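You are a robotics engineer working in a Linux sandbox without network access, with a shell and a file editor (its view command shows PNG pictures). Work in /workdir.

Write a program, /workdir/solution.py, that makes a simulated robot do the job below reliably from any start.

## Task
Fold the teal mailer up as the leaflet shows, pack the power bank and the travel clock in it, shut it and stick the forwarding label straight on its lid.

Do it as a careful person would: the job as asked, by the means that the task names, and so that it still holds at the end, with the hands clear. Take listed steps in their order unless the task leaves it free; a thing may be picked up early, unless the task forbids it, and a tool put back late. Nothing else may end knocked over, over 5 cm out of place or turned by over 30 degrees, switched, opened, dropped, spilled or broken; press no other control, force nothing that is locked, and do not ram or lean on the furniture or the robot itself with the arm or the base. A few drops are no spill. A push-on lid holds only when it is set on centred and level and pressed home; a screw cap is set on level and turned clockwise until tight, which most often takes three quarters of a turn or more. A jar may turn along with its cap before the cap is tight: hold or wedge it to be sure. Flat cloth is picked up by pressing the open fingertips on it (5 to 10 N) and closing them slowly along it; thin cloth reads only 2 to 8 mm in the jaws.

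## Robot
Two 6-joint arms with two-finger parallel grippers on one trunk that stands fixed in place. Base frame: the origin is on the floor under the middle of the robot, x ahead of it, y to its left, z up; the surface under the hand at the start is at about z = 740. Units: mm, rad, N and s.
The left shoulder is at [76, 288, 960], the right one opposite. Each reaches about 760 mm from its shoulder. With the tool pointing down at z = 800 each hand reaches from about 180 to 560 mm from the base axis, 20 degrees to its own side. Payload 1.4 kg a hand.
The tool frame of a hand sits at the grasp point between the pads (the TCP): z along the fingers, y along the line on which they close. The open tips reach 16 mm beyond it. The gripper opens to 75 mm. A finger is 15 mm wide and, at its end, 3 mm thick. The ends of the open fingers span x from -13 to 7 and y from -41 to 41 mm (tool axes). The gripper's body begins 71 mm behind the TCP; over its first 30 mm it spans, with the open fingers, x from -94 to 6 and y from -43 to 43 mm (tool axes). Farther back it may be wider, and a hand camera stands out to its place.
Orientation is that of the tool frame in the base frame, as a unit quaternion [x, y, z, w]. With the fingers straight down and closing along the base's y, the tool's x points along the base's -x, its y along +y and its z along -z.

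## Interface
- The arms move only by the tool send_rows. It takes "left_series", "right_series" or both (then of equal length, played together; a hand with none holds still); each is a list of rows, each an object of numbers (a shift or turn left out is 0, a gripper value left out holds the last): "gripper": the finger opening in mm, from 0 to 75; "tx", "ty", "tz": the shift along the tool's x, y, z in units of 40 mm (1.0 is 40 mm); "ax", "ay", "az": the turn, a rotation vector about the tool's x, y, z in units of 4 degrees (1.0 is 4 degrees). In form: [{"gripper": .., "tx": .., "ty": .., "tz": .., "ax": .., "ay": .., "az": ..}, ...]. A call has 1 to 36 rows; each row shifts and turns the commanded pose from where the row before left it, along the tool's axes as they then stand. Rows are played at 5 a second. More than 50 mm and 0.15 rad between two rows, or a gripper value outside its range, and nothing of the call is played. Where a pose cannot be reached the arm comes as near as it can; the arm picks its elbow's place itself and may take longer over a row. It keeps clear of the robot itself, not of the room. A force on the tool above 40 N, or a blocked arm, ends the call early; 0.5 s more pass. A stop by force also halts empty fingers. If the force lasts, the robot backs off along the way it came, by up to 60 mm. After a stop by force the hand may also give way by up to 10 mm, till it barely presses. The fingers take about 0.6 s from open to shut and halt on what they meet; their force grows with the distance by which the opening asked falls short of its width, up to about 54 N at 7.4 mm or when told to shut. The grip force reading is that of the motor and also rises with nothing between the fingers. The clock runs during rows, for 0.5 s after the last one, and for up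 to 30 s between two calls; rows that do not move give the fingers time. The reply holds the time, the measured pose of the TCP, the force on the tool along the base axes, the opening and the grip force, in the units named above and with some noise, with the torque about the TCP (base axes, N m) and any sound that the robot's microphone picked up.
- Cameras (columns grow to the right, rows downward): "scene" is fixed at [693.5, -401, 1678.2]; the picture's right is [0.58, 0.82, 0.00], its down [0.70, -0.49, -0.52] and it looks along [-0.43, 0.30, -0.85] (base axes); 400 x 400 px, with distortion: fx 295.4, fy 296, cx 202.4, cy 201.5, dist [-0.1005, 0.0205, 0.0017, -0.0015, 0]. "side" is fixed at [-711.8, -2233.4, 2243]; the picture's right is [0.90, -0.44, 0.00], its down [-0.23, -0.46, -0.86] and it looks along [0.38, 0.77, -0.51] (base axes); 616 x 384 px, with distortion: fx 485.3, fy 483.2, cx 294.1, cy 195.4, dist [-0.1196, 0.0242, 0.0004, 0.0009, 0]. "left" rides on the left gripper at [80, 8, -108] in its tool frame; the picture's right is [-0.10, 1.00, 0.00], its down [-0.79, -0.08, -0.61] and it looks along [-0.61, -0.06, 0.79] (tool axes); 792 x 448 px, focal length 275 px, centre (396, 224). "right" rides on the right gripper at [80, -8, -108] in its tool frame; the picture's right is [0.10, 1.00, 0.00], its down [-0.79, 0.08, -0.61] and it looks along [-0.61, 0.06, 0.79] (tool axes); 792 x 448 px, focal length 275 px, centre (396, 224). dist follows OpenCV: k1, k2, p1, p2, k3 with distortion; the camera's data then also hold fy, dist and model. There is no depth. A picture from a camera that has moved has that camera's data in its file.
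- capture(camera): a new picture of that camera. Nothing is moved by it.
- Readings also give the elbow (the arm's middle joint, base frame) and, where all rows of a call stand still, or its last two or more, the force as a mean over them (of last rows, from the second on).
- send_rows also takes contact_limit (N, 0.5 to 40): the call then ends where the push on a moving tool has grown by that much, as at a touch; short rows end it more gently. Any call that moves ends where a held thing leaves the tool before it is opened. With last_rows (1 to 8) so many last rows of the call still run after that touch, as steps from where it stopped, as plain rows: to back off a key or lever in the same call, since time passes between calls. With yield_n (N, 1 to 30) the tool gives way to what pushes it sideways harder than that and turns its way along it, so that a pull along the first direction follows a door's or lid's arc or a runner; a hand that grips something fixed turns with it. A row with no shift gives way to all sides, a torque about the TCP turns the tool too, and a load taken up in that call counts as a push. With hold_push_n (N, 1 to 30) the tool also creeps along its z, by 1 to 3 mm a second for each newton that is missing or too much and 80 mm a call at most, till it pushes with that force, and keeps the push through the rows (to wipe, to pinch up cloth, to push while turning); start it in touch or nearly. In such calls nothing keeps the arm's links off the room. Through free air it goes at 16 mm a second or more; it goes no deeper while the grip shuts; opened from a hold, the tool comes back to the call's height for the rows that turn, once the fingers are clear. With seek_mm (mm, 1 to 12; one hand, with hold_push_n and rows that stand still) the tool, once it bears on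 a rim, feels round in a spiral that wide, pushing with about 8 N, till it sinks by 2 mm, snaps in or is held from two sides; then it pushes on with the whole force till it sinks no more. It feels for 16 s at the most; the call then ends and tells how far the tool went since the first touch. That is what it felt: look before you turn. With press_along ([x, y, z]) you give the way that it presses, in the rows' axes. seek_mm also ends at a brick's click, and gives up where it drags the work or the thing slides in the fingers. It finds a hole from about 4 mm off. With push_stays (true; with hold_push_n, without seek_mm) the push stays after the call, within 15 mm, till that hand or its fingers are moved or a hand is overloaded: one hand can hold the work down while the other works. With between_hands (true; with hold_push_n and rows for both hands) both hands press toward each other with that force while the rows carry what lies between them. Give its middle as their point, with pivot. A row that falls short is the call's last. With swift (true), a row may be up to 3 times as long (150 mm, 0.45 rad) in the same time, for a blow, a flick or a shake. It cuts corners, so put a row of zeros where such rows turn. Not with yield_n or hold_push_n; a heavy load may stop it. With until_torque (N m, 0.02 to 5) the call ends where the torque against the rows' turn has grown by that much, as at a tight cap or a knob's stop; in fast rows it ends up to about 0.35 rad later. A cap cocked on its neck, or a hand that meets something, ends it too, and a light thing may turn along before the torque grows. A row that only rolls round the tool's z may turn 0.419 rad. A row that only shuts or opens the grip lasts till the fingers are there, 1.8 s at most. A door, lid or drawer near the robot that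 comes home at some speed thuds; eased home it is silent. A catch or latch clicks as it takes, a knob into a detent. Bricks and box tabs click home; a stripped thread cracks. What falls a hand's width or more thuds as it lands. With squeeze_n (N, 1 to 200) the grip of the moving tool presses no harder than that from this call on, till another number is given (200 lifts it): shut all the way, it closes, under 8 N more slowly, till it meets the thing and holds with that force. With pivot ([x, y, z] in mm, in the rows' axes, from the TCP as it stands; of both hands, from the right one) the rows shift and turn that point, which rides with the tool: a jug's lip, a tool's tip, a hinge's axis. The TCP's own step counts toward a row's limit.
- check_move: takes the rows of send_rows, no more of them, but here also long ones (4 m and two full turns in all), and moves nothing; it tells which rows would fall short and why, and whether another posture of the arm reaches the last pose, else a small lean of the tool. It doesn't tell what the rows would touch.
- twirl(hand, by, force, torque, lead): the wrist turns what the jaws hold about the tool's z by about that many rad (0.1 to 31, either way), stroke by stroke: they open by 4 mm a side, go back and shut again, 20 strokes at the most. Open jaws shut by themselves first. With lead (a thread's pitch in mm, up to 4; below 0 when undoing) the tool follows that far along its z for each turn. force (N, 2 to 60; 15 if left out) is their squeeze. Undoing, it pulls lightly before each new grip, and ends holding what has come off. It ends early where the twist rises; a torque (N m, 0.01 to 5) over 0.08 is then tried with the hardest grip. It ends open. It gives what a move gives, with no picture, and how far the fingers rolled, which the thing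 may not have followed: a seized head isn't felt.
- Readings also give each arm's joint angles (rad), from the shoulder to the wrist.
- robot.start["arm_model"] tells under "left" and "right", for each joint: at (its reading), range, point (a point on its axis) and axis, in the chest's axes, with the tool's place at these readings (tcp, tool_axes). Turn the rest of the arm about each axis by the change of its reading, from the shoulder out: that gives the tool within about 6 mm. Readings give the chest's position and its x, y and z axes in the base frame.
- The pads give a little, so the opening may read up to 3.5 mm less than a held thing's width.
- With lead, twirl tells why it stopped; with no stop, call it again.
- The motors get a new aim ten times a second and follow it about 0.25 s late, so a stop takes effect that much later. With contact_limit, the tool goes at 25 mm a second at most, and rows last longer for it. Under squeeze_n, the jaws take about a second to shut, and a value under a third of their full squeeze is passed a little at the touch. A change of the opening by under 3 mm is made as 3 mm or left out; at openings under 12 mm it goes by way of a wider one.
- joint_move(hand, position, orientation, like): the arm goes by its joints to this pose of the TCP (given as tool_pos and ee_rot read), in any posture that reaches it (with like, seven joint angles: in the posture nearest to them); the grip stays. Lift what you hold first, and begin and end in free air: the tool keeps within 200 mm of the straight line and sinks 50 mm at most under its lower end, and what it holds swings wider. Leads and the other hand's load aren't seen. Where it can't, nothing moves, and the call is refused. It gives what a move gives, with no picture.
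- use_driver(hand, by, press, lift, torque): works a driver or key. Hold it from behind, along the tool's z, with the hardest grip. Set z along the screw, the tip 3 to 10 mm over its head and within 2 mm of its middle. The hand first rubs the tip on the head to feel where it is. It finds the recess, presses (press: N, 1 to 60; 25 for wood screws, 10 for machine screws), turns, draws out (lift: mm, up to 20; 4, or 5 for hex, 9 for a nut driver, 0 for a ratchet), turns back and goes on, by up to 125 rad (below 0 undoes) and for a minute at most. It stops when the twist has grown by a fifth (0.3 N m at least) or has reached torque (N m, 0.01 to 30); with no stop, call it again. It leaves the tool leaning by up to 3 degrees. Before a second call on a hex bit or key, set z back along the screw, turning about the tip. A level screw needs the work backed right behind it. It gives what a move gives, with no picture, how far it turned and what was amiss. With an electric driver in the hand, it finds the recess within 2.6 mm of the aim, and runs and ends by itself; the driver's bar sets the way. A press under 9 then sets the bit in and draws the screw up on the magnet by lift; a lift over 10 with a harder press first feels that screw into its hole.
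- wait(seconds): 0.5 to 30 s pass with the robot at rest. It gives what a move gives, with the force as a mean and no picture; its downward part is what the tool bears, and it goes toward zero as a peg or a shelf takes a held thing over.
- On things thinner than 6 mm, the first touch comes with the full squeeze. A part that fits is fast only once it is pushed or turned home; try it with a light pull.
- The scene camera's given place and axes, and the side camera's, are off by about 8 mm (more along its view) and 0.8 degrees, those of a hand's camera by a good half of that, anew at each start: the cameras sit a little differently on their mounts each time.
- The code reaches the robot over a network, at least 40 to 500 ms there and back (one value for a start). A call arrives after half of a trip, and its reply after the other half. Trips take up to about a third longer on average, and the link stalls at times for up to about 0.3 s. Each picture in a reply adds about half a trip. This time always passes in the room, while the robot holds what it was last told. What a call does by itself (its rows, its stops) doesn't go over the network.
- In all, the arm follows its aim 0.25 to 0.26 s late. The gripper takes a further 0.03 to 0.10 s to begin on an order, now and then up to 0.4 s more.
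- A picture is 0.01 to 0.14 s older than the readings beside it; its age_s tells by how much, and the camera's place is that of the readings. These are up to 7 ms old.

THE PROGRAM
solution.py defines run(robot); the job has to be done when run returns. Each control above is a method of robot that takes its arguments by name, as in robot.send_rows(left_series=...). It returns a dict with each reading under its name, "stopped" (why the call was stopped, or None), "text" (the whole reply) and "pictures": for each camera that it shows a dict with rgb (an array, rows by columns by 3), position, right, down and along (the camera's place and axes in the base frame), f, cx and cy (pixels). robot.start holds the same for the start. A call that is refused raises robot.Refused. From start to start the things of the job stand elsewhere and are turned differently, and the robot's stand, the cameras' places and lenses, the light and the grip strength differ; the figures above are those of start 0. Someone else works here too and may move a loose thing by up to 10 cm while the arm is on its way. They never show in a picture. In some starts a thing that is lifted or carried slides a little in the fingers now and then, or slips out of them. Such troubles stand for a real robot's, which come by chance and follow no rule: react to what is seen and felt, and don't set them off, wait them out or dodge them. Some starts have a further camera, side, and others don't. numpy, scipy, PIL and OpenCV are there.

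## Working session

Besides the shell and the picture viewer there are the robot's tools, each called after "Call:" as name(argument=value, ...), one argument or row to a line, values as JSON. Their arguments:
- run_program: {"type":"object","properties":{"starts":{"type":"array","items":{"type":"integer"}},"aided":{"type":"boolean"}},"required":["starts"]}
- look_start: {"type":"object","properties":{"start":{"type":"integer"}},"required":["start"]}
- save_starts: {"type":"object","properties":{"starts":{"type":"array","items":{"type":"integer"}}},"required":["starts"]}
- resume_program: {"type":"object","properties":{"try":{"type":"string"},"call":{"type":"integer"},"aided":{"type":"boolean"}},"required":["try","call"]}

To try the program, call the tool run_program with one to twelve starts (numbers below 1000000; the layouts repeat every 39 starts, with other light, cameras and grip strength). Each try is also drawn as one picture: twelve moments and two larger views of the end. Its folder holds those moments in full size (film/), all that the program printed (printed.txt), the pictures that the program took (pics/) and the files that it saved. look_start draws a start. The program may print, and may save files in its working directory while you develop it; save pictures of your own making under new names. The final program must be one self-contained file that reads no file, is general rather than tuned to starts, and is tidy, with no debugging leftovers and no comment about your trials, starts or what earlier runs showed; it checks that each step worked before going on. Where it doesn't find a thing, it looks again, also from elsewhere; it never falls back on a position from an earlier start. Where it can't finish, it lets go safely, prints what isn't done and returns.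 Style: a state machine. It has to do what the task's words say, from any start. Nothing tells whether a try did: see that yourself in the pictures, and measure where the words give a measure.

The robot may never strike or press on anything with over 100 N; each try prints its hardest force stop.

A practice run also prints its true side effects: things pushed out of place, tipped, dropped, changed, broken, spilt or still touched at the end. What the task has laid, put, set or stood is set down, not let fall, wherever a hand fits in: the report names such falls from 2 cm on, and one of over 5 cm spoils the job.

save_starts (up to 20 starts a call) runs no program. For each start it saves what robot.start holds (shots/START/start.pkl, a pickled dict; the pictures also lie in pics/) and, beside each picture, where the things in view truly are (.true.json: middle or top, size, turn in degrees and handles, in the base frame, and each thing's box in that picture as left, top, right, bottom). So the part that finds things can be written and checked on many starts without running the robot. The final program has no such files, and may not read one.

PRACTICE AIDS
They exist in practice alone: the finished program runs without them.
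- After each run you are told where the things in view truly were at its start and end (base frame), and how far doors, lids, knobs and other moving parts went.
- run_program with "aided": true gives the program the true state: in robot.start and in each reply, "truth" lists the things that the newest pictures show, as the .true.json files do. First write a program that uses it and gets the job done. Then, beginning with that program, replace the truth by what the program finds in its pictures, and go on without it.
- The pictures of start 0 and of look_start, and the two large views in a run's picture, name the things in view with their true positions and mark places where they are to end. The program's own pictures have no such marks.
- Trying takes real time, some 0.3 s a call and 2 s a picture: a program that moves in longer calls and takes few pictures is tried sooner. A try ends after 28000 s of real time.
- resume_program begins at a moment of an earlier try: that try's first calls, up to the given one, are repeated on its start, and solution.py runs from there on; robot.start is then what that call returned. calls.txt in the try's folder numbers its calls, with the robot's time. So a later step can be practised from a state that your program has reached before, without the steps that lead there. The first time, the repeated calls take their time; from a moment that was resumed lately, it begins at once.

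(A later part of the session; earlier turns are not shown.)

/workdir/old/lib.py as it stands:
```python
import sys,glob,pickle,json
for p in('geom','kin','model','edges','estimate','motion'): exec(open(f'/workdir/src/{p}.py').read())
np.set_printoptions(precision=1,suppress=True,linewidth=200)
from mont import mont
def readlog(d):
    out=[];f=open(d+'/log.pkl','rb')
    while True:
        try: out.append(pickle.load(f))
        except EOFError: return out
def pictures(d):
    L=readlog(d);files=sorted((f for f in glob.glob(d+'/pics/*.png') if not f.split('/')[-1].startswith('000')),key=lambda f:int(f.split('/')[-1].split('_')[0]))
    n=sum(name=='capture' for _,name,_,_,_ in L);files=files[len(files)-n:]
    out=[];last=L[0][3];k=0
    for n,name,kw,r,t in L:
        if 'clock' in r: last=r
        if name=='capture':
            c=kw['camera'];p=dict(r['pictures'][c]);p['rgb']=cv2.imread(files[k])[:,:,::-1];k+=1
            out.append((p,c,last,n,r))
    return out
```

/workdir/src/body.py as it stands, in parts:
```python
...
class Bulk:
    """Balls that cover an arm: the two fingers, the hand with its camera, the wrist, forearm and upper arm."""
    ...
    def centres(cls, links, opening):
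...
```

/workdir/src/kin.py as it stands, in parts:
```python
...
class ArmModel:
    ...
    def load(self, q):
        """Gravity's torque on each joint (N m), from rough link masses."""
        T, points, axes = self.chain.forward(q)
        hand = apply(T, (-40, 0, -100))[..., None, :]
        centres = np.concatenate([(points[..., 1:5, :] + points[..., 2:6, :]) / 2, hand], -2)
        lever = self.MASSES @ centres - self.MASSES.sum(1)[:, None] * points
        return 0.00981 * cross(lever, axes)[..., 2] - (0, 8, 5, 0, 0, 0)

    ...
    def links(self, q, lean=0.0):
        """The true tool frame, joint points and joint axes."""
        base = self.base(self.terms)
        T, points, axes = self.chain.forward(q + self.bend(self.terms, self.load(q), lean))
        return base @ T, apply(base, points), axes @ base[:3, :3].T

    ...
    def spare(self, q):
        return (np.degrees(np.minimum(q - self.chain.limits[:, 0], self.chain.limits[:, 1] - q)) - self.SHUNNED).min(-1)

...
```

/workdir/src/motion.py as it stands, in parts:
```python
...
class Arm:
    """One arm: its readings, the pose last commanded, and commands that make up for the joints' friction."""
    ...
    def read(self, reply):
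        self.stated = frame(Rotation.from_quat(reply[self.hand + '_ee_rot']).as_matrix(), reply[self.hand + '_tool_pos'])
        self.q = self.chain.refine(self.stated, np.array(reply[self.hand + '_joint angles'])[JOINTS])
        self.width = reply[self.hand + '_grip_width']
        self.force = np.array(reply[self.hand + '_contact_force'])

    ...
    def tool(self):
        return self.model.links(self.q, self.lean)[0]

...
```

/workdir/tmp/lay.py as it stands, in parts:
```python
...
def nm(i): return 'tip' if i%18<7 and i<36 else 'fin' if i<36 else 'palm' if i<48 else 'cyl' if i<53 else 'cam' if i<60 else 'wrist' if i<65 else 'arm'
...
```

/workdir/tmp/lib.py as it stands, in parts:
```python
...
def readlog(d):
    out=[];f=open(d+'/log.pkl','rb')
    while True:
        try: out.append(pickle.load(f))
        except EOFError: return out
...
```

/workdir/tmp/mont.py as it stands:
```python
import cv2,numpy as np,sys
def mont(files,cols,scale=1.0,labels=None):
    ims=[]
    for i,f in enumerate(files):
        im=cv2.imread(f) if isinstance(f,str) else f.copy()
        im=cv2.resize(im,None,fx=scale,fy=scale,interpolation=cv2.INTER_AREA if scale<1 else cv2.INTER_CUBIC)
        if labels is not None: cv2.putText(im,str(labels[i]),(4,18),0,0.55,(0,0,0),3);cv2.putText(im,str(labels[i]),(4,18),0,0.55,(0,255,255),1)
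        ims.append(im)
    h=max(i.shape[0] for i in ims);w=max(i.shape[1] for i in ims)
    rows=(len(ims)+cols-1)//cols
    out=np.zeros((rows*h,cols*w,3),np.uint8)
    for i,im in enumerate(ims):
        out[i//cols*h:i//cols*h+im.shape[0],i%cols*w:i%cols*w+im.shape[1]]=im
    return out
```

```bash
cd /workdir && cat exp.py build.sh dry.py last.sh pics.py tmp/lay.py tmp/w2.py; ls tmp runs
```

```text
def trial(robot):
    L = Lab(robot); L.calibrate(); L.save('cal')
    h = L.pinch('back_earR', 35, (10, 20, 25, 30), (76,))
    if L.belief.angle('back_earR') < 1: L.belief.expect('back_earR', 18, 1)
    L.save('ear')
    w = L.choose(Family(wall_stroke('back_earR'), side=(-1,), lean=(-30, -20), along=(85, 95), slope=(45, 52, 60), middle=(-20, 0), last=(-30, -45)), least=-6)
    if h != w.hand: L.home(h)
    L.bite(w, 'back_earR')
    for i in range(0, 12, 2): L.leg(w, 'over', part=slice(i, i + 2), step=10); L.probe('over', w, 'back')
    for i in (0, 2, 4): L.leg(w, 'back', part=slice(i, i + 2), step=10); L.probe('back', w, 'back')
    L.rig.grip(w.hand, 36); L.leg(w, 'leave'); L.probe('left', w, 'back')
    L.true_shape(); L.save('back')
#!/bin/bash
# usage: build.sh [extra parts in src/]; PARTS + dev + extras + exp.py
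cd /workdir; for p in $(cat PARTS) dev "$@"; do cat src/$p.py; done > solution.py; cat exp.py >> solution.py
"""Kinematic dry run of solution.py: catches crashes and unreachable poses."""
import sys,os,pickle,runpy,numpy as np
os.makedirs('/workdir/tmp/dry',exist_ok=True);os.chdir('/workdir/tmp/dry')
S=runpy.run_path('/workdir/solution.py');G=S['run'].__globals__
Rotation=G['Rotation'];N=sys.argv[1] if len(sys.argv)>1 else '3'
class Fake:
    class Refused(Exception):pass
    def __init__(s):
        s.start=pickle.load(open(f'/workdir/shots/{N}/start.pkl','rb'));s.arms=None
        import json
        s.start['truth']=json.load(open(f'/workdir/shots/{N}/pics/000_scene.true.json'))['things'];s.pics=s.start['pictures']
    def link(s):
        if s.arms is None:
            import gc
            rig=[o for o in gc.get_objects() if type(o).__name__=='Rig'][0]
            s.rig=rig;s.arms=rig.arms;s.q={h:a.q.copy() for h,a in s.arms.items()};s.w={h:a.width for h,a in s.arms.items()};s.clock=0
    def reply(s):
        r=dict(s.start);r['pictures']={};r['stopped']=None;r['text']='';r['clock']=s.clock;r['truth']=[]
        for h,a in s.arms.items():
            T=a.chain.forward(s.q[h])[0];r[h+'_tool_pos']=T[:3,3];r[h+'_ee_rot']=Rotation.from_matrix(T[:3,:3]).as_quat()
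            r[h+'_joint angles']=np.insert(s.q[h],2,0);r[h+'_grip_width']=s.w[h]
        return r
    def send_rows(s,**kw):
        s.link()
        for h,a in s.arms.items():
            rows=kw.get(h+'_series')
            if not rows:continue
            assert len(rows)<=36
            for r in rows:
                assert 40*np.linalg.norm([r.get(k,0) for k in('tx','ty','tz')])<=50 and np.radians(4*np.linalg.norm([r.get(k,0) for k in('ax','ay','az')]))<=.15
                if 'gripper' in r: s.w[h]=max(r['gripper'],2)
            s.q[h]=a.q_command-np.clip(a.q_command-s.q[h],-a.FRICTION,a.FRICTION);n=len(rows)
        s.clock+=.7+.2*n
        return s.reply()
    def wait(s,seconds): s.link();s.clock+=seconds;return s.reply()
    def check_move(s,**kw): return {'text':''}
    def capture(s,camera):
        s.link();p=dict(s.pics[camera]);p['rgb']=np.zeros_like(p['rgb'])
        if camera in s.arms:
            a=s.arms[camera];C=a.chain.forward(s.q[camera])[0]@a.model.mount
            p.update(position=C[:3,3],right=C[:3,0],down=C[:3,1],along=C[:3,2])
        return {'pictures':{camera:p},'truth':[],'text':''}
f=Fake()
try: S['run'](f);print('dry ok, clock',round(f.clock))
finally: os.system('grep -e chose -e pair -e Error -e Setback -e line dev.txt')
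#!/bin/bash
cd /workdir/runs; d=$(ls -d [0-9]* | tail -1); echo $d; cat $d/dev.txt | cut -c1-${1:-260} | tail -${2:-80}
import sys,glob,cv2
sys.path.insert(0,'/workdir/tmp')
from mont import mont
import argparse
a=argparse.ArgumentParser();a.add_argument('-d',default='');a.add_argument('-c',default='');a.add_argument('-n',type=int,default=6);a.add_argument('-s',type=float,default=0.8);a.add_argument('-k',type=int,default=2);a.add_argument('-f',default='');a.add_argument('--crop',default='');a.add_argument('--film',action='store_true')
a=a.parse_args()
d=sorted(glob.glob('/workdir/runs/'+a.d+'*'))[-1]
fs=sorted(glob.glob(d+('/film/*.png' if a.film else '/pics/*'+a.c+'*.png')),key=lambda f:(len(f.split('/')[-1].split('_')[0]),f))
if a.f: fs=[f for f in fs if f.split('/')[-1].split('_')[0].lstrip('0') in a.f.split(',')]
else: fs=fs[-a.n:]
ims=[cv2.imread(f) for f in fs]
if a.crop: x0,y0,x1,y1=map(int,a.crop.split(','));ims=[i[y0:y1,x0:x1] for i in ims]
cv2.imwrite('/workdir/tmp/a.png',mont(ims,a.k,a.s,[f.split('/')[-1][:-4] for f in fs]));print(d,[f.split('/')[-1] for f in fs])
from lib import *
import time
st=pickle.load(open('/workdir/shots/3/start.pkl','rb'));A={h:Arm(h,st) for h in HANDS}
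B=Belief({h:A[h].model for h in HANDS});P=Planner(A,B)
FLAT=np.zeros(BLANK.count)
def box(x,y,yaw): return frame(rot_z(yaw),(x,y,TABLE_Z+CARD/2))
def show(s): return s.hand[0]+' '+' '.join(f'{k}={v[0]:.0f}' for k,v in s.values.items())+f' m={s.margin:.0f} s={s.score:.0f}'
def nm(i): return 'tip' if i%18<7 and i<36 else 'fin' if i<36 else 'palm' if i<48 else 'cyl' if i<53 else 'cam' if i<60 else 'wrist' if i<65 else 'arm'
def explain(s,bx):
    arm=A[s.hand]
    for n,leg in s.legs.items():
        q,spare=arm.model.solve(bx@leg.poses,exact=False);balls=Bulk.centres(arm.model.links(q),leg.openings)
        card=BLANK.gaps(bx@BLANK.frames(leg.shape),balls)-Bulk.RADII+Bulk.AT_WORK;card[:,leg.touches,:Bulk.FINGERS]=np.inf
        room=P.room_gaps(balls)+Bulk.AT_WORK;i=np.unravel_index(card.argmin(),card.shape);j=np.unravel_index(room.argmin(),room.shape)
        print(f'  {n}: spare {spare.min():.0f}@{spare.argmin()} q{np.degrees(q[spare.argmin()]).round()} card {card.min():.0f}@{i[0]} {BLANK.names[i[1]]} {nm(i[2])} room {room.min():.0f}@{j[0]} {nm(j[1])} body {P.body_gap(balls).min():.0f}')
def best(fam,bx,shape,hands=HANDS,limit=300):
    out=[]
    cost,poses=fam.poses(shape)
    for h in hands:
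        spare=A[h].model.solve(bx@poses,exact=False)[1].min(1);bound=np.minimum(spare,14)-cost
        for r in np.argsort(-bound)[:limit]:
            if out and max(o.score for o in out)>=bound[r]: break
            s=Stroke(fam,r,h,shape);P.rate(s,bx);out.append(s)
    return max(out,key=lambda s:s.score)
from lay import *
fam=Family(pinch_stroke('back_earR',14,None,5,.15),side=(1,-1),lean=(-10,0,10,20,30),roll=(35,),along=(72,80,90))
f2=Family(wall_stroke('back_earR'), side=(-1,), lean=(-30, -20), along=(85, 95), slope=(45, 52, 60), middle=(-20, 0), last=(-30, -45))
for p in ((417,-26,-120),(384,2,-111),(384,-31,-106),(479,-70,-103),(416,50,-107)):
    for h in HANDS: s=best(fam,box(*p),FLAT,[h]);print(p,show(s))
    s=best(f2,box(*p),BLANK.changed(FLAT,back_earR=20),['right']);print(p,show(s))
    if p[0]==417: explain(s,box(*p))
runs:
003_start3
004_start3
005_start3
006_start1
006_start24
006_start28
007_start24
007_start28
008_start3
009_start3
010_start3
011_start3
012_start3
013_start3
014_start3
015_start3
016_start3
017_start3
018_start3
019_start3
020_start3
021_start3
022_start3
023_start3
024_start3
025_start17
026_start17
027_start17
028_start17
029_start3
030_start17
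031_start17
032_start17
033_start17
034_start17
035_start17
036_start17
037_start2
038_start2
039_start2
040_start2
041_start2
042_start34

tmp:
a.png
avg.png
b.png
calib.pkl
calib2.py
calib3.py
calib_fit.py
dry
flatfit.py
hand.py
kin.py
lay.py
lib.py
mont.py
outline.py
p1.py
plan.py
rect.py
scene0.png
scene1.png
stand.py
t1.py
t10.py
t2.py
t3.py
t4.py
t5.py
t6.py
t7.py
t8.py
t9.py
top.py
w1.py
w2.py
why.py
```

View /workdir/start0/pics/000_scene.png

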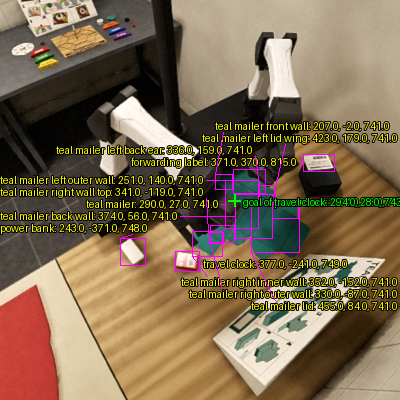

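```bash
cd /workdir && ./last.sh 260 40; python3 pics.py -d 042 -c right -n 9 -k 3 -s 0.6
```

```text
042_start34
21 left tips True
40 right tips True
40 calibrated [ 413.8  -24.3  741.4   -0.    -0.  -119.8]
40 checkpoint cal
40 chose right {'side': -1, 'lean': 30, 'roll': 35, 'along': 76} margin 12 0.0s
42 look right 204 221 0.17 [ 413.6  -25.2 -119.9] true [417.0, -26.0, 741.0] -120.0
48 shut [-15.2  73.4  -1.3] [52.2 73.9 -3.3] w 67.4 F [ 6.7 -3.7 22.1] | [416.0, -27.0, 742.0] -120.0 0 
50 top [-15.8  73.2   1.1] [31.8 73.9 35.4] w 58.7 F [ 4.7 -1.5 13.7] | [417.0, -24.0, 742.0] -120.0 0 back_earR=42
52 back [-7.5 72.3  0.5] [45.2 71.9 15.2] w 54.7 F [-1.2 -0.1 12.6] | [418.0, -24.0, 742.0] -121.0 0 back_earR=18
55 look right 190 223 0.13 [ 414.9  -24.7 -120.4] true [418.0, -24.0, 742.0] -121.0
55 done [-16.7  74.   57.4] [57.4 74.6 67.3] w 74.7 F [-5.6  1.4 -0.7] | [418.0, -24.0, 742.0] -121.0 0 back_earR=18
55 checkpoint ear
55 chose right {'side': -1, 'lean': -30, 'along': 95, 'slope': 60, 'middle': -20, 'last': -45} margin 7 1.0s
57 look right 237 325 0.2 [ 416.1  -23.9 -120.7] true [418.0, -24.0, 742.0] -121.0
63 in tip [28.4 92.5 14.2] r 32 a 27 w 35.7 F [ 3.7 -6.   1.7] | [418.0, -24.0, 742.0] -121.0 0 back_earR=18
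65 shut tip [12.5 90.7 35.9] r 38 a 71 w 1.9 F [ 0.6 -0.  -0.8] | [426.0, -15.0, 741.0] -122.0 0 back_earR=57
67 over tip [   3.3 -111.7   44. ] r 44 a 86 w 1.9 F [ 4.7  1.3 -1. ] | [410.0, -16.0, 741.0] -122.0 0 back=25 back_earR=49 front=1
69 over tip [  -8.7 -119.2   37. ] r 38 a 103 w 1.9 F [-0.5  0.5  4.5] | [409.0, -10.0, 743.0] -122.0 1 back=53 back_earR=20 front=1 front_earR=1 outerR=1
71 over tip [   6.5 -116.8   37.8] r 38 a 80 w 1.9 F [-4.3 -0.2  2.8] | [417.0, -13.0, 746.0] -122.0 3 back=82 back_earR=-18 front=2 front_earR=2 outerR=2
73 over tip [  -6.7 -114.5   40.4] r 41 a 99 w 1.9 F [ 3.4  2.  -0.9] | [412.0, -12.0, 745.0] -121.0 2 back=113 back_earR=-32 front=1 front_earR=2 outerR=2
75 over tip [ -24.1 -103.2   43.9] r 50 a 119 w 1.9 F [1.3 0.3 2.4] | [406.0, -4.0, 743.0] -115.0 1 back=141 back_earL=-7 back_earR=-36 front=1 front_earR=1
77 over tip [-40.1 -80.3  56.8] r 70 a 125 w 3.2 F [-1.  -3.3 11.4] | [408.0, 19.0, 754.0] -110.0 13 back=150 back_earL=-29 back_earR=-33 front=13 front_earR=1 lid=4 outerR=2 wingR=4
79 back tip [  -9.3 -110.7   43.7] r 45 a 102 w 1.9 F [-0.7  0.  -3.6] | [391.0, -13.0, 743.0] -106.0 1 back=135 back_earL=-13 back_earR=-30 front=1 front_earR=1 lid=2 wingR=3
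81 back tip [   8.  -117.1   36. ] r 37 a 78 w 1.9 F [-2.9 -1.8  2.5] | [392.0, -17.0, 755.0] -105.0 7 back=105 back_earL=-13 back_earR=-16 front=1 front_earR=2 innerR=1 lid=6 outerR=4 topR=2 wingR=9
83 back tip [  15.2 -119.8   33. ] r 36 a 65 w 1.9 F [-4.2 -1.1  1.4] | [410.0, -16.0, 765.0] -115.0 11 back=90 back_earL=-13 back_earR=-16 front=1 front_earR=2 innerR=2 lid=6 outerR=6 topR=2 wingR=9
86 left tip [  26.3 -158.3   58.6] r 64 a 66 w 36.0 F [-0.4  0.2 -2.7] | [412.0, -18.0, 741.0] -117.0 0 back=83 back_earR=-9 front=1 front_earR=1 innerR=1 lid=1 outerR=1 topR=1 wingR=1
87 checkpoint back
/workdir/runs/042_start34 ['091_right.png', '093_right.png', '095_right.png', '098_right.png', '100_right.png', '102_right.png', '105_right.png', '107_right.png', '110_right.png']
```

View /workdir/tmp/a.png

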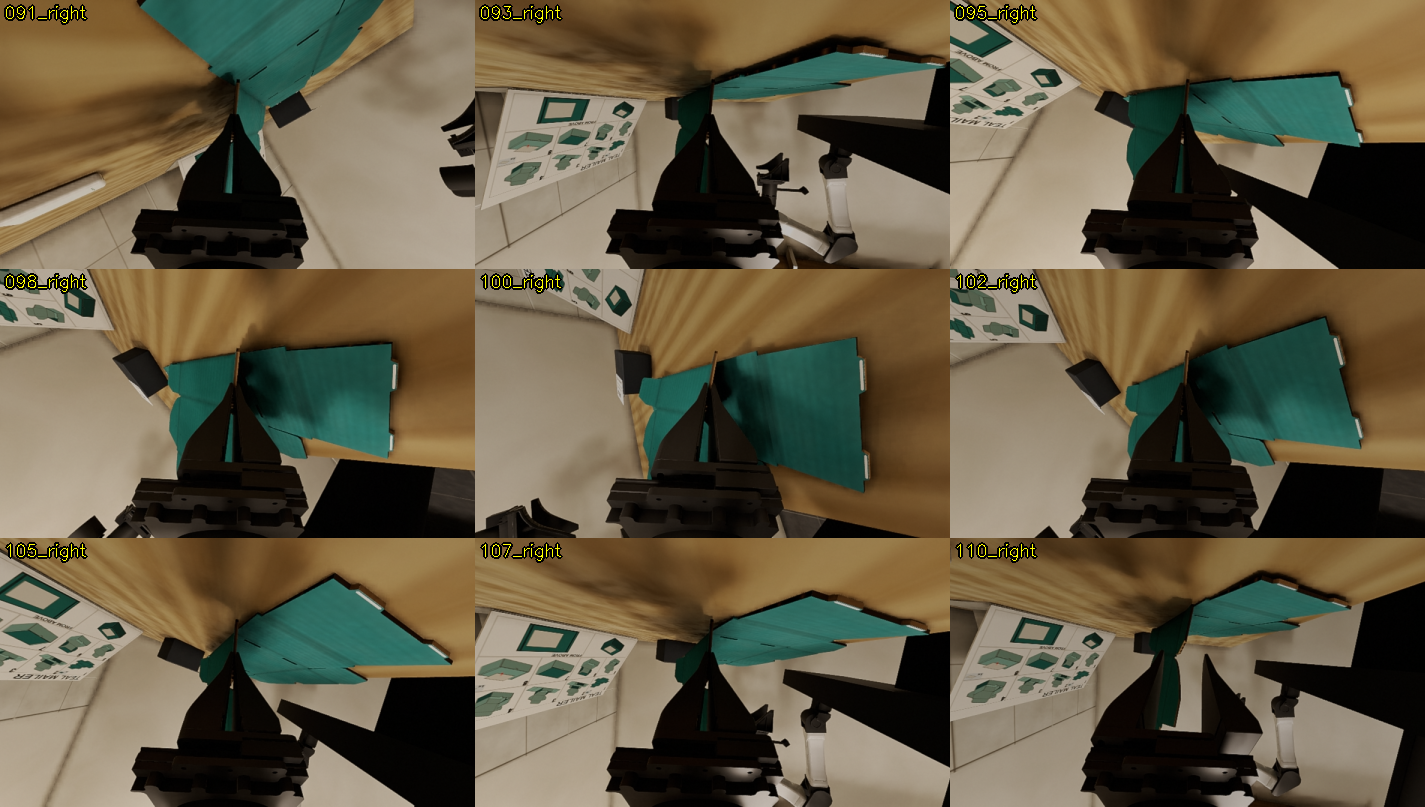

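```bash
cd /workdir && python3 - <<'E'
import json,pickle
t=json.load(open('shots/3/pics/000_scene.true.json'))
for x in t['things']: print({k:v for k,v in x.items() if k!='box'})
print([k for k in t if k!='things'])
E
cat runs/042_start34/printed.txt | tail -20; ls runs/042_start34; cat tmp/lib.py tmp/top.py
```

```text
{'name': 'teal mailer', 'centre': [458.0, 48.0, 741.0], 'size': [176.0, 113.0, 3.0], 'yaw': -90.0, 'tilt': 0, 'foot_top_z': [740.0, 743.0]}
{'name': 'power bank', 'centre': [457.0, -260.0, 748.0], 'size': [46.0, 88.0, 17.0], 'yaw': -92.0, 'tilt': 0, 'foot_top_z': [740.0, 757.0]}
{'name': 'teal mailer inside', 'top': [462.0, 48.0, 743.0], 'size': [132.0, 86.0], 'yaw': -90.0}
{'name': 'travel clock', 'centre': [588.0, -161.0, 749.0], 'size': [54.0, 72.0, 18.0], 'yaw': -71.0, 'tilt': 0, 'foot_top_z': [740.0, 758.0]}
{'name': 'forwarding label', 'centre': [588.0, 305.0, 815.0], 'size': [100.0, 70.0, 0.0], 'yaw': -66.0, 'tilt': 0, 'foot_top_z': [815.0, 816.0]}
{'name': 'teal mailer left front ear', 'centre': [371.0, 157.0, 741.0], 'handles': [[374.0, 177.0, 741.0]], 'moves': 'turns', 'axis': [1.0, 0.01, 0.0], 'pivot': [369.0, 132.0, 741.0], 'now': -0.0, 'shut_open': [90.0, 0.0]}
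{'name': 'teal mailer front wall', 'centre': [371.0, 47.0, 741.0], 'moves': 'turns', 'axis': [-0.01, 1.0, 0.0], 'pivot': [402.0, 48.0, 741.0], 'now': 0.0, 'shut_open': [90.0, 0.0]}
{'name': 'teal mailer left outer wall', 'centre': [457.0, 168.0, 741.0], 'moves': 'turns', 'axis': [1.0, 0.01, 0.0], 'pivot': [457.0, 136.0, 741.0], 'now': -0.0, 'shut_open': [90.0, 0.0]}
{'name': 'teal mailer left wall top', 'centre': [457.0, 203.0, 741.0], 'moves': 'turns', 'axis': [1.0, 0.01, 0.0], 'pivot': [457.0, 199.0, 741.0], 'now': -0.0, 'shut_open': [90.0, 0.0]}
{'name': 'teal mailer left inner wall', 'centre': [457.0, 237.0, 741.0], 'handles': [[456.0, 261.0, 741.0]], 'moves': 'turns', 'axis': [1.0, 0.01, 0.0], 'pivot': [457.0, 206.0, 741.0], 'now': 0.0, 'shut_open': [90.0, 0.0]}
{'name': 'teal mailer right front ear', 'centre': [373.0, -63.0, 741.0], 'handles': [[377.0, -82.0, 741.0]], 'moves': 'turns', 'axis': [-1.0, -0.01, 0.0], 'pivot': [370.0, -37.0, 741.0], 'now': -0.0, 'shut_open': [90.0, 0.0]}
{'name': 'teal mailer left back ear', 'centre': [544.0, 159.0, 741.0], 'handles': [[540.0, 178.0, 741.0]], 'moves': 'turns', 'axis': [1.0, 0.01, 0.0], 'pivot': [546.0, 134.0, 741.0], 'now': 0.0, 'shut_open': [90.0, 0.0]}
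{'name': 'teal mailer right outer wall', 'centre': [459.0, -72.0, 741.0], 'moves': 'turns', 'axis': [-1.0, -0.01, 0.0], 'pivot': [459.0, -40.0, 741.0], 'now': -0.0, 'shut_open': [90.0, 0.0]}
{'name': 'teal mailer back wall', 'centre': [546.0, 49.0, 741.0], 'moves': 'turns', 'axis': [0.01, -1.0, 0.0], 'pivot': [515.0, 49.0, 741.0], 'now': -0.0, 'shut_open': [90.0, 0.0]}
{'name': 'teal mailer right wall top', 'centre': [460.0, -107.0, 741.0], 'moves': 'turns', 'axis': [-1.0, -0.01, 0.0], 'pivot': [460.0, -103.0, 741.0], 'now': -0.0, 'shut_open': [90.0, 0.0]}
{'name': 'teal mailer right back ear', 'centre': [546.0, -61.0, 741.0], 'handles': [[542.0, -81.0, 741.0]], 'moves': 'turns', 'axis': [-1.0, -0.01, 0.0], 'pivot': [548.0, -36.0, 741.0], 'now': -0.0, 'shut_open': [90.0, 0.0]}
['time_s']
calls.txt
ck_back.pkl
ck_cal.pkl
ck_ear.pkl
dev.txt
film
film.png
log.pkl
pics
printed.txt
solution.py
import sys,glob,pickle,json,os
PARTS=open('/workdir/PARTS').read().split()
for p in PARTS: exec(compile(open(f'/workdir/src/{p}.py').read(),p+'.py','exec'))
np.set_printoptions(precision=1,suppress=True,linewidth=200)
from mont import mont
def readlog(d):
    out=[];f=open(d+'/log.pkl','rb')
    while True:
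        try: out.append(pickle.load(f))
        except EOFError: return out
def pictures(d):
    L=readlog(d);files=sorted((f for f in glob.glob(d+'/pics/*.png') if not f.split('/')[-1].startswith('000')),key=lambda f:int(f.split('/')[-1].split('_')[0]))
    n=sum(name=='capture' for _,name,_,_,_ in L);files=files[len(files)-n:]
    out=[];last=L[0][3];k=0
    for n,name,kw,r,t in L:
        if 'clock' in r: last=r
        if name=='capture':
            c=kw['camera'];p=dict(r['pictures'][c]);p['rgb']=cv2.imread(files[k])[:,:,::-1];k+=1
            out.append((p,c,last,n,r))
    return out
import sys;sys.path.insert(0,'/workdir/tmp')
from lib import *
ims=[];names=[]
for s in map(int,sys.argv[1:]):
    st=pickle.load(open(f'/workdir/shots/{s}/start.pkl','rb'));v=View(st['pictures']['scene'])
    k=3.6;u,w=np.meshgrid(np.arange(380),np.arange(260))
    P=np.stack([900-w*k,684-u*k,np.full(u.shape,740.)],-1)
    im=sample(np.ascontiguousarray(v.rgb[:,:,::-1]),v.project(apply(inverse(v.stated),P)))
    for x in range(0,900,100):
        for y in range(-600,700,100): cv2.circle(im,(int((684-y)/k),int((900-x)/k)),1,(0,0,255) if (x,y)!=(400,0) else (0,255,255),-1)
    ims.append(im);names.append(str(s))
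cv2.imwrite('/workdir/tmp/a.png',mont(ims,5,1,names))
```

```bash
cd /workdir/tmp && python3 - <<'E'
from lib import *
L=readlog('/workdir/runs/042_start34')
for n,name,kw,r,t in L:
    if n in (75,77,79):
        print(n,[(x['name'][12:],x['now']) for x in r['truth'] if 'now' in x])
    if n in (74,76,78): print(r['text'][:900])
E
python3 ../pics.py -d 042 --film -n 12 -k 4 -s 0.8
```

```text
clock: 165.4
left_tool_pos: [228.4, 329.8, 959.8]
left_ee_rot: [-0.005, 1.0, -0.002, -0.002]
left_contact_force: [0.4, 0.4, 0.0]
left_torque: [0.0, 0.01, -0.04]
left_grip_width: 75.0
left_gripper_force: 0.1
left_joint angles: [-0.143, -0.215, 0.0, 2.096, 1.264, 1.567, -0.134]
left_elbow: [24.1, 294.9, 1217.9]
right_tool_pos: [387.8, -134.7, 803.8]
right_ee_rot: [0.823, -0.417, 0.045, -0.383]
right_contact_force: [1.3, -0.4, 2.4]
right_torque: [0.51, 0.45, 0.18]
right_grip_width: 1.9
right_gripper_force: 51.6
right_joint angles: [0.4, 0.279, 0.0, 2.635, -0.473, 1.166, -1.656]
right_elbow: [145.9, -263.9, 1214.0]
right joints allow a turn about the tool's z of: [3.84, -0.349]
chest position: [-0.1, -0.1, 959.9]
chest axes: [[1.0, 0.0, 0.0001], [0.0, 1.0, 0.0], [-0.0001, 0.0, 1.0]]
75 [('right back ear', -36.0), ('right outer wall', 0.3), ('right wall top', 0.0), ('right lid wing', 0.3), ('right inner wall', 0.0), ('back wall', 140.6), ('right front ear', 1.2), ('lid', -0.0), ('front wall', 1.4), ('tuck flap', -0.0), ('left back ear', -7.0)]
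clock: 168.4
left_tool_pos: [228.4, 330.0, 960.0]
left_ee_rot: [-0.005, 1.0, -0.002, -0.002]
left_contact_force: [0.7, 0.5, 0.5]
left_torque: [0.06, -0.04, -0.02]
left_grip_width: 75.0
left_gripper_force: 0.1
left_joint angles: [-0.143, -0.215, 0.0, 2.096, 1.264, 1.567, -0.134]
left_elbow: [24.1, 294.9, 1217.9]
right_tool_pos: [376.7, -106.8, 812.8]
right_ee_rot: [0.813, -0.325, 0.287, -0.388]
right_contact_force: [-2.5, -2.3, 11.4]
right_torque: [0.83, 1.08, 0.51]
right_grip_width: 3.2
right_gripper_force: 52.1
right_joint angles: [0.731, 0.555, 0.0, 2.801, -1.215, 1.719, -1.733]
right_elbow: [179.1, -193.9, 1183.9]
right joints allow a turn about the tool's z of: [4.014, -0.175]
chest position: [-0.2, -0.1, 959.9]
chest axes: [[1.0, 0.0, 0.0002], [0.0, 1.0, 0.0], [-0.0002, 0.0, 1.0]]
77 [('right back ear', -32.7), ('right outer wall', 2.0), ('right wall top', 0.0), ('right inner wall', 0.0), ('right lid wing', 4.3), ('right front ear', 1.2), ('back wall', 149.5), ('lid', 3.8), ('front wall', 12.9), ('tuck flap', -0.0), ('left back ear', -28.8)]
clock: 171.9
left_tool_pos: [228.4, 329.9, 960.0]
left_ee_rot: [-0.005, 1.0, -0.002, -0.002]
left_contact_force: [1.1, 0.2, 0.6]
left_torque: [0.05, -0.02, 0.01]
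left_grip_width: 75.0
left_gripper_force: 0.0
left_joint angles: [-0.143, -0.215, 0.0, 2.096, 1.264, 1.567, -0.134]
left_elbow: [24.1, 294.9, 1217.9]
right_tool_pos: [397.9, -149.2, 804.2]
right_ee_rot: [0.819, -0.434, 0.058, -0.371]
right_contact_force: [-0.6, 0.4, -3.6]
right_torque: [-0.02, -0.1, 0.0]
right_grip_width: 1.9
right_gripper_force: 52.1
right_joint angles: [0.363, 0.281, 0.0, 2.615, -0.44, 1.19, -1.667]
right_elbow: [147.0, -266.8, 1214.0]
right joints allow a turn about the tool's z of: [3.84, -0.349]
chest position: [0.0, -0.1, 959.9]
chest axes: [[1.0, 0.0, 0.0], [0.0, 1.0, 0.0], [0.0, 0.0, 1.0]]
79 [('right back ear', -30.1), ('right outer wall', 0.5), ('right wall top', 0.0), ('right lid wing', 3.1), ('right inner wall', 0.0), ('back wall', 134.6), ('right front ear', 1.2), ('lid', 2.4), ('front wall', 1.4), ('tuck flap', -0.0), ('left back ear', -13.2)]
/workdir/runs/042_start34 ['00_0s.png', '01_15s.png', '02_33s.png', '03_45s.png', '04_61s.png', '05_81s.png', '06_95s.png', '07_114s.png', '08_130s.png', '09_146s.png', '10_175s.png', '11_183s.png']
```

View /workdir/runs/042_start34/film.png

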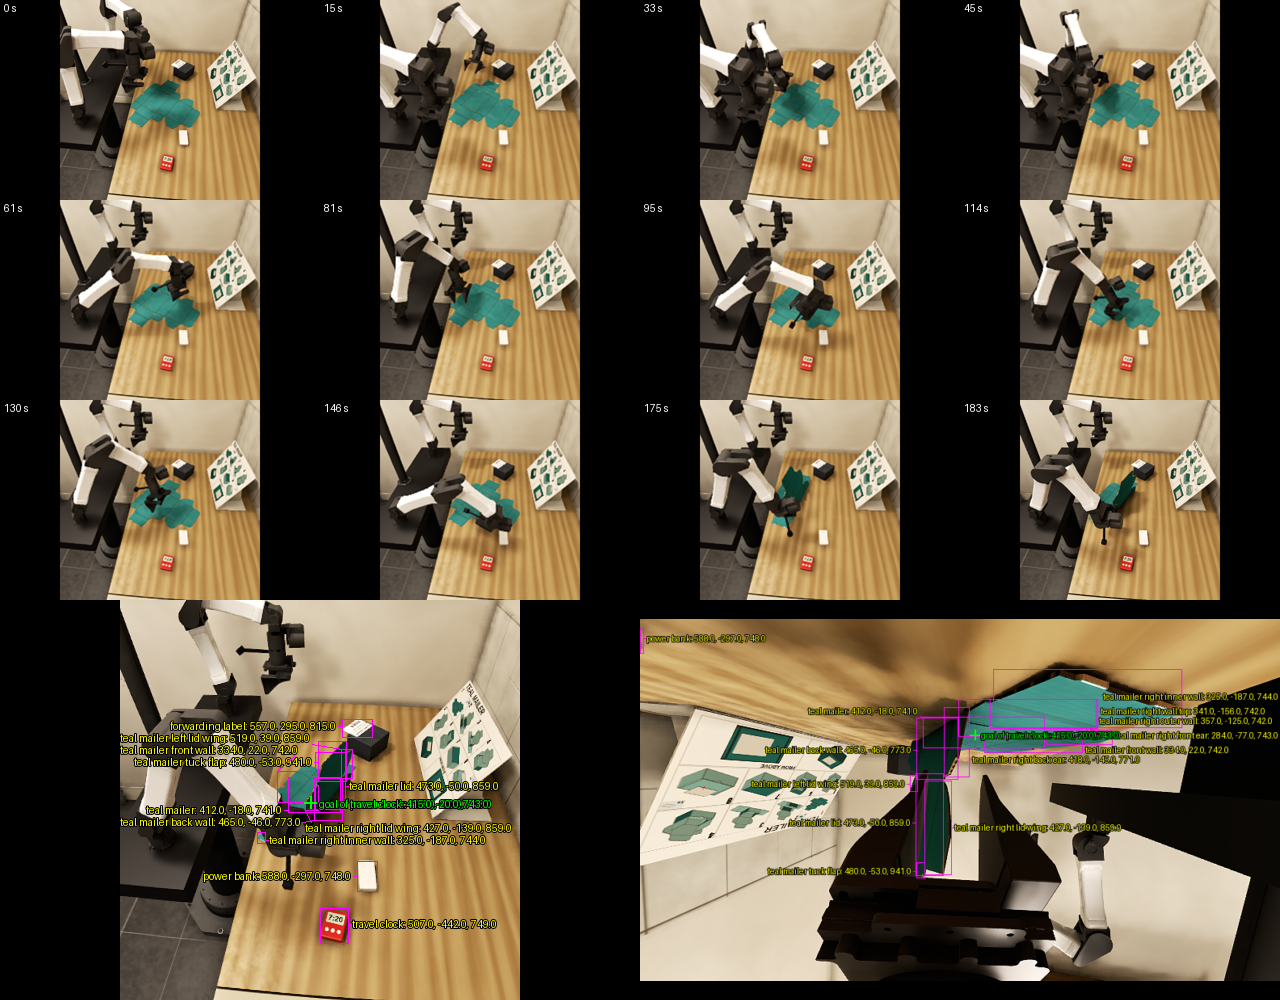

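```bash
cd /workdir/tmp && cat > t11.py <<'E'
from lay import *
d='/workdir/runs/042_start34'
st=pickle.load(open(d+'/ck_back.pkl','rb'));L=readlog(d)
arm=Arm('right',st['start']);arm.model.terms=st['mean'][30:60]
for n,name,kw,r,t in L:
    if name=='send_rows' and 64<=n<=82:
        arm.read(r);b=Bulk.centres(arm.model.links(arm.q),2);g=b[:,2]-Bulk.RADII-740
        i=np.argsort(g[36:])[:3]+36
        print(n,[(nm(k),round(g[k])) for k in i],np.degrees(arm.q).round(),round(arm.model.spare(arm.q)),'z',arm.tool[:3,2].round(2).tolist())
print(np.degrees(arm.chain.limits))
E
python3 t11.py
```

```text
64 [('palm', 37), ('palm', 49), ('palm', 53)] [ 2. 63. 68. 63. 47. 15.] 25 z [-0.2, 0.66, -0.73]
66 [('palm', 87), ('palm', 87), ('palm', 88)] [  5.  35. 111.  22.  55.  18.] 47 z [0.13, 0.56, -0.82]
68 [('cam', 50), ('palm', 64), ('palm', 78)] [  4.  27. 138. -20.  46.  -4.] 37 z [0.38, 0.7, -0.6]
70 [('cam', 10), ('cam', 46), ('cam', 58)] [  0.  32. 128.  -2.  30. -64.] 22 z [0.19, 0.86, -0.47]
72 [('cam', 50), ('palm', 77), ('cam', 83)] [  8.  22. 137.  -6.  43. -86.] 32 z [0.21, 0.75, -0.63]
74 [('palm', 77), ('palm', 83), ('palm', 90)] [ 23.  16. 151. -27.  67. -95.] 23 z [0.4, 0.57, -0.72]
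76 [('palm', 50), ('palm', 55), ('palm', 60)] [ 42.  32. 160. -70.  99. -99.] 15 z [0.73, 0.42, -0.54]
78 [('palm', 79), ('palm', 85), ('palm', 91)] [ 21.  16. 150. -25.  68. -96.] 22 z [0.42, 0.53, -0.73]
80 [('cam', 41), ('palm', 73), ('cam', 74)] [  6.  25. 134.  -4.  42. -84.] 34 z [0.22, 0.75, -0.62]
82 [('cam', 15), ('cam', 51), ('cam', 62)] [  1.  32. 127.   1.  33. -74.] 25 z [0.18, 0.83, -0.53]
[[-148.  173.]
 [ -88.  118.]
 [   2.  175.]
 [ -88.   88.]
 [   2.  178.]
 [-118.  118.]]
```

```bash
cd /workdir/tmp
python3 - <<'E'
import json,numpy as np,pickle
rows=[]
for s in range(39):
    T={}
    import glob
    for f in glob.glob(f'/workdir/shots/{s}/pics/*.true.json'):
        for x in json.load(open(f))['things']: T[x['name']]=x
    def g(n):
        t=T.get(n); return '   -  ' if not t else f"({t['centre'][0]:.0f},{t['centre'][1]:.0f}){t['yaw']:.0f}"
    print(s,'M',g('teal mailer'),'L',g('forwarding label'),'P',g('power bank'),'C',g('travel clock'))
E
python3 top.py 0 1 2 3 4 5 6 7 8 9 10 11 12 13 14 15 16 17 18 19; cp a.png b.png; python3 top.py 20 21 22 23 24 25 26 27 28 29 30 31 32 33 34 35 36 37 38
```

```text
0 M (290,27)-71 L (371,370)-119 P (243,-371)-86 C (377,-241)-43
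1 M (382,100)-96 L (413,431)-84 P (653,-256)-89 C (351,-306)148
2 M (462,54)-120 L (518,338)-56 P (536,-214)-172 C (294,-224)139
3 M (458,48)-90 L (588,305)-66 P (457,-260)-92 C (588,-161)-71
4 M (295,94)-133 L (298,472)-109 P (542,-280)-101 C (344,-200)43
5 M (384,2)-111 L (374,431)-105 P (559,-241)-22 C (378,-275)93
6 M (368,-40)-69 L (415,307)-52 P (574,-422)136 C (410,-395)-167
7 M (417,8)-67 L (430,365)-106 P (436,-331)-121 C (243,-221)133
8 M (458,80)45 L (404,456)-69 P (518,-213)36 C (386,-248)-105
9 M (479,-70)-103 L (551,298)-84 P (702,-319)24 C (575,-404)93
10 M (392,-75)45 L (349,339)-125 P (610,-389)-19 C (425,-365)-131
11 M (364,-42)-17 L (273,384)-94 P (398,-447)-84 C (387,-299)105
12 M (288,-25)-98 L (399,234)-55 P (426,-331)-103 C (550,-218)86
13 M (319,43)-98 L (335,374)-62 P (480,-292)-128 C (643,-163)102
14 M (329,78)-43 L (433,411)-112 P (543,-220)126 C (297,-249)152
15 M (446,79)-3 L (330,414)-68 P (509,-249)-55 C (343,-341)-69
16 M (461,49)-101 L (543,396)-95 P (460,-263)132 C (686,-264)80
17 M (340,125)-151 L (368,493)-123 P (374,-309)52 C (254,-141)-82
18 M (365,21)-35 L (293,383)-120 P (504,-402)-60 C (326,-241)-143
19 M (400,108)175 L (551,350)-109 P (579,-174)-86 C (351,-274)-131
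20 M (416,50)-107 L (613,314)-115 P (567,-238)3 C (681,-166)-28
21 M (359,-44)-7 L (271,440)-68 P (381,-235)6 C (233,-259)163
22 M (366,197)163 L (445,377)-94 P (421,-286)127 C (274,-292)-46
23 M (295,163)-92 L (397,482)-98 P (360,-89)140 C (477,-44)68
24 M (384,-31)-106 L (595,299)-96 P (515,-336)-32 C (399,-296)58
25 M (466,130)-158 L (511,358)-93 P (556,-201)54 C (391,-182)66
26 M (529,-103)110 L (394,299)-92 P (565,-385)-141 C (416,-341)-21
27 M (419,38)-66 L (633,386)-85 P (486,-333)-20 C (607,-186)-49
28 M (448,-4)-83 L (481,314)-80 P (649,-199)-128 C (608,-341)82
29 M (335,-11)-104 L (510,161)-101 P (290,-408)-74 C (512,-321)93
30 M (427,-73)-93 L (448,387)-103 P (673,-256)63 C (545,-278)-41
31 M (352,-17)-76 L (521,319)-84 P (556,-159)-26 C (563,-282)-51
32 M (332,161)-120 L (524,448)-112 P (474,-108)144 C (330,-201)163
33 M (349,77)-118 L (484,396)-89 P (413,-165)-57 C (278,-231)-124
34 M (417,-26)-120 L (557,295)-127 P (588,-297)-177 C (507,-442)-10
35 M (391,-80)40 L (494,319)-63 P (301,-326)49 C (493,-264)-136
36 M (438,11)-87 L (403,357)-72 P (653,-282)103 C (426,-262)89
37 M (377,9)-84 L (504,278)-104 P (685,-129)-148 C (367,-344)-83
38 M (387,95)-94 L (617,310)-62 P (583,-214)152 C (637,-88)-104
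```

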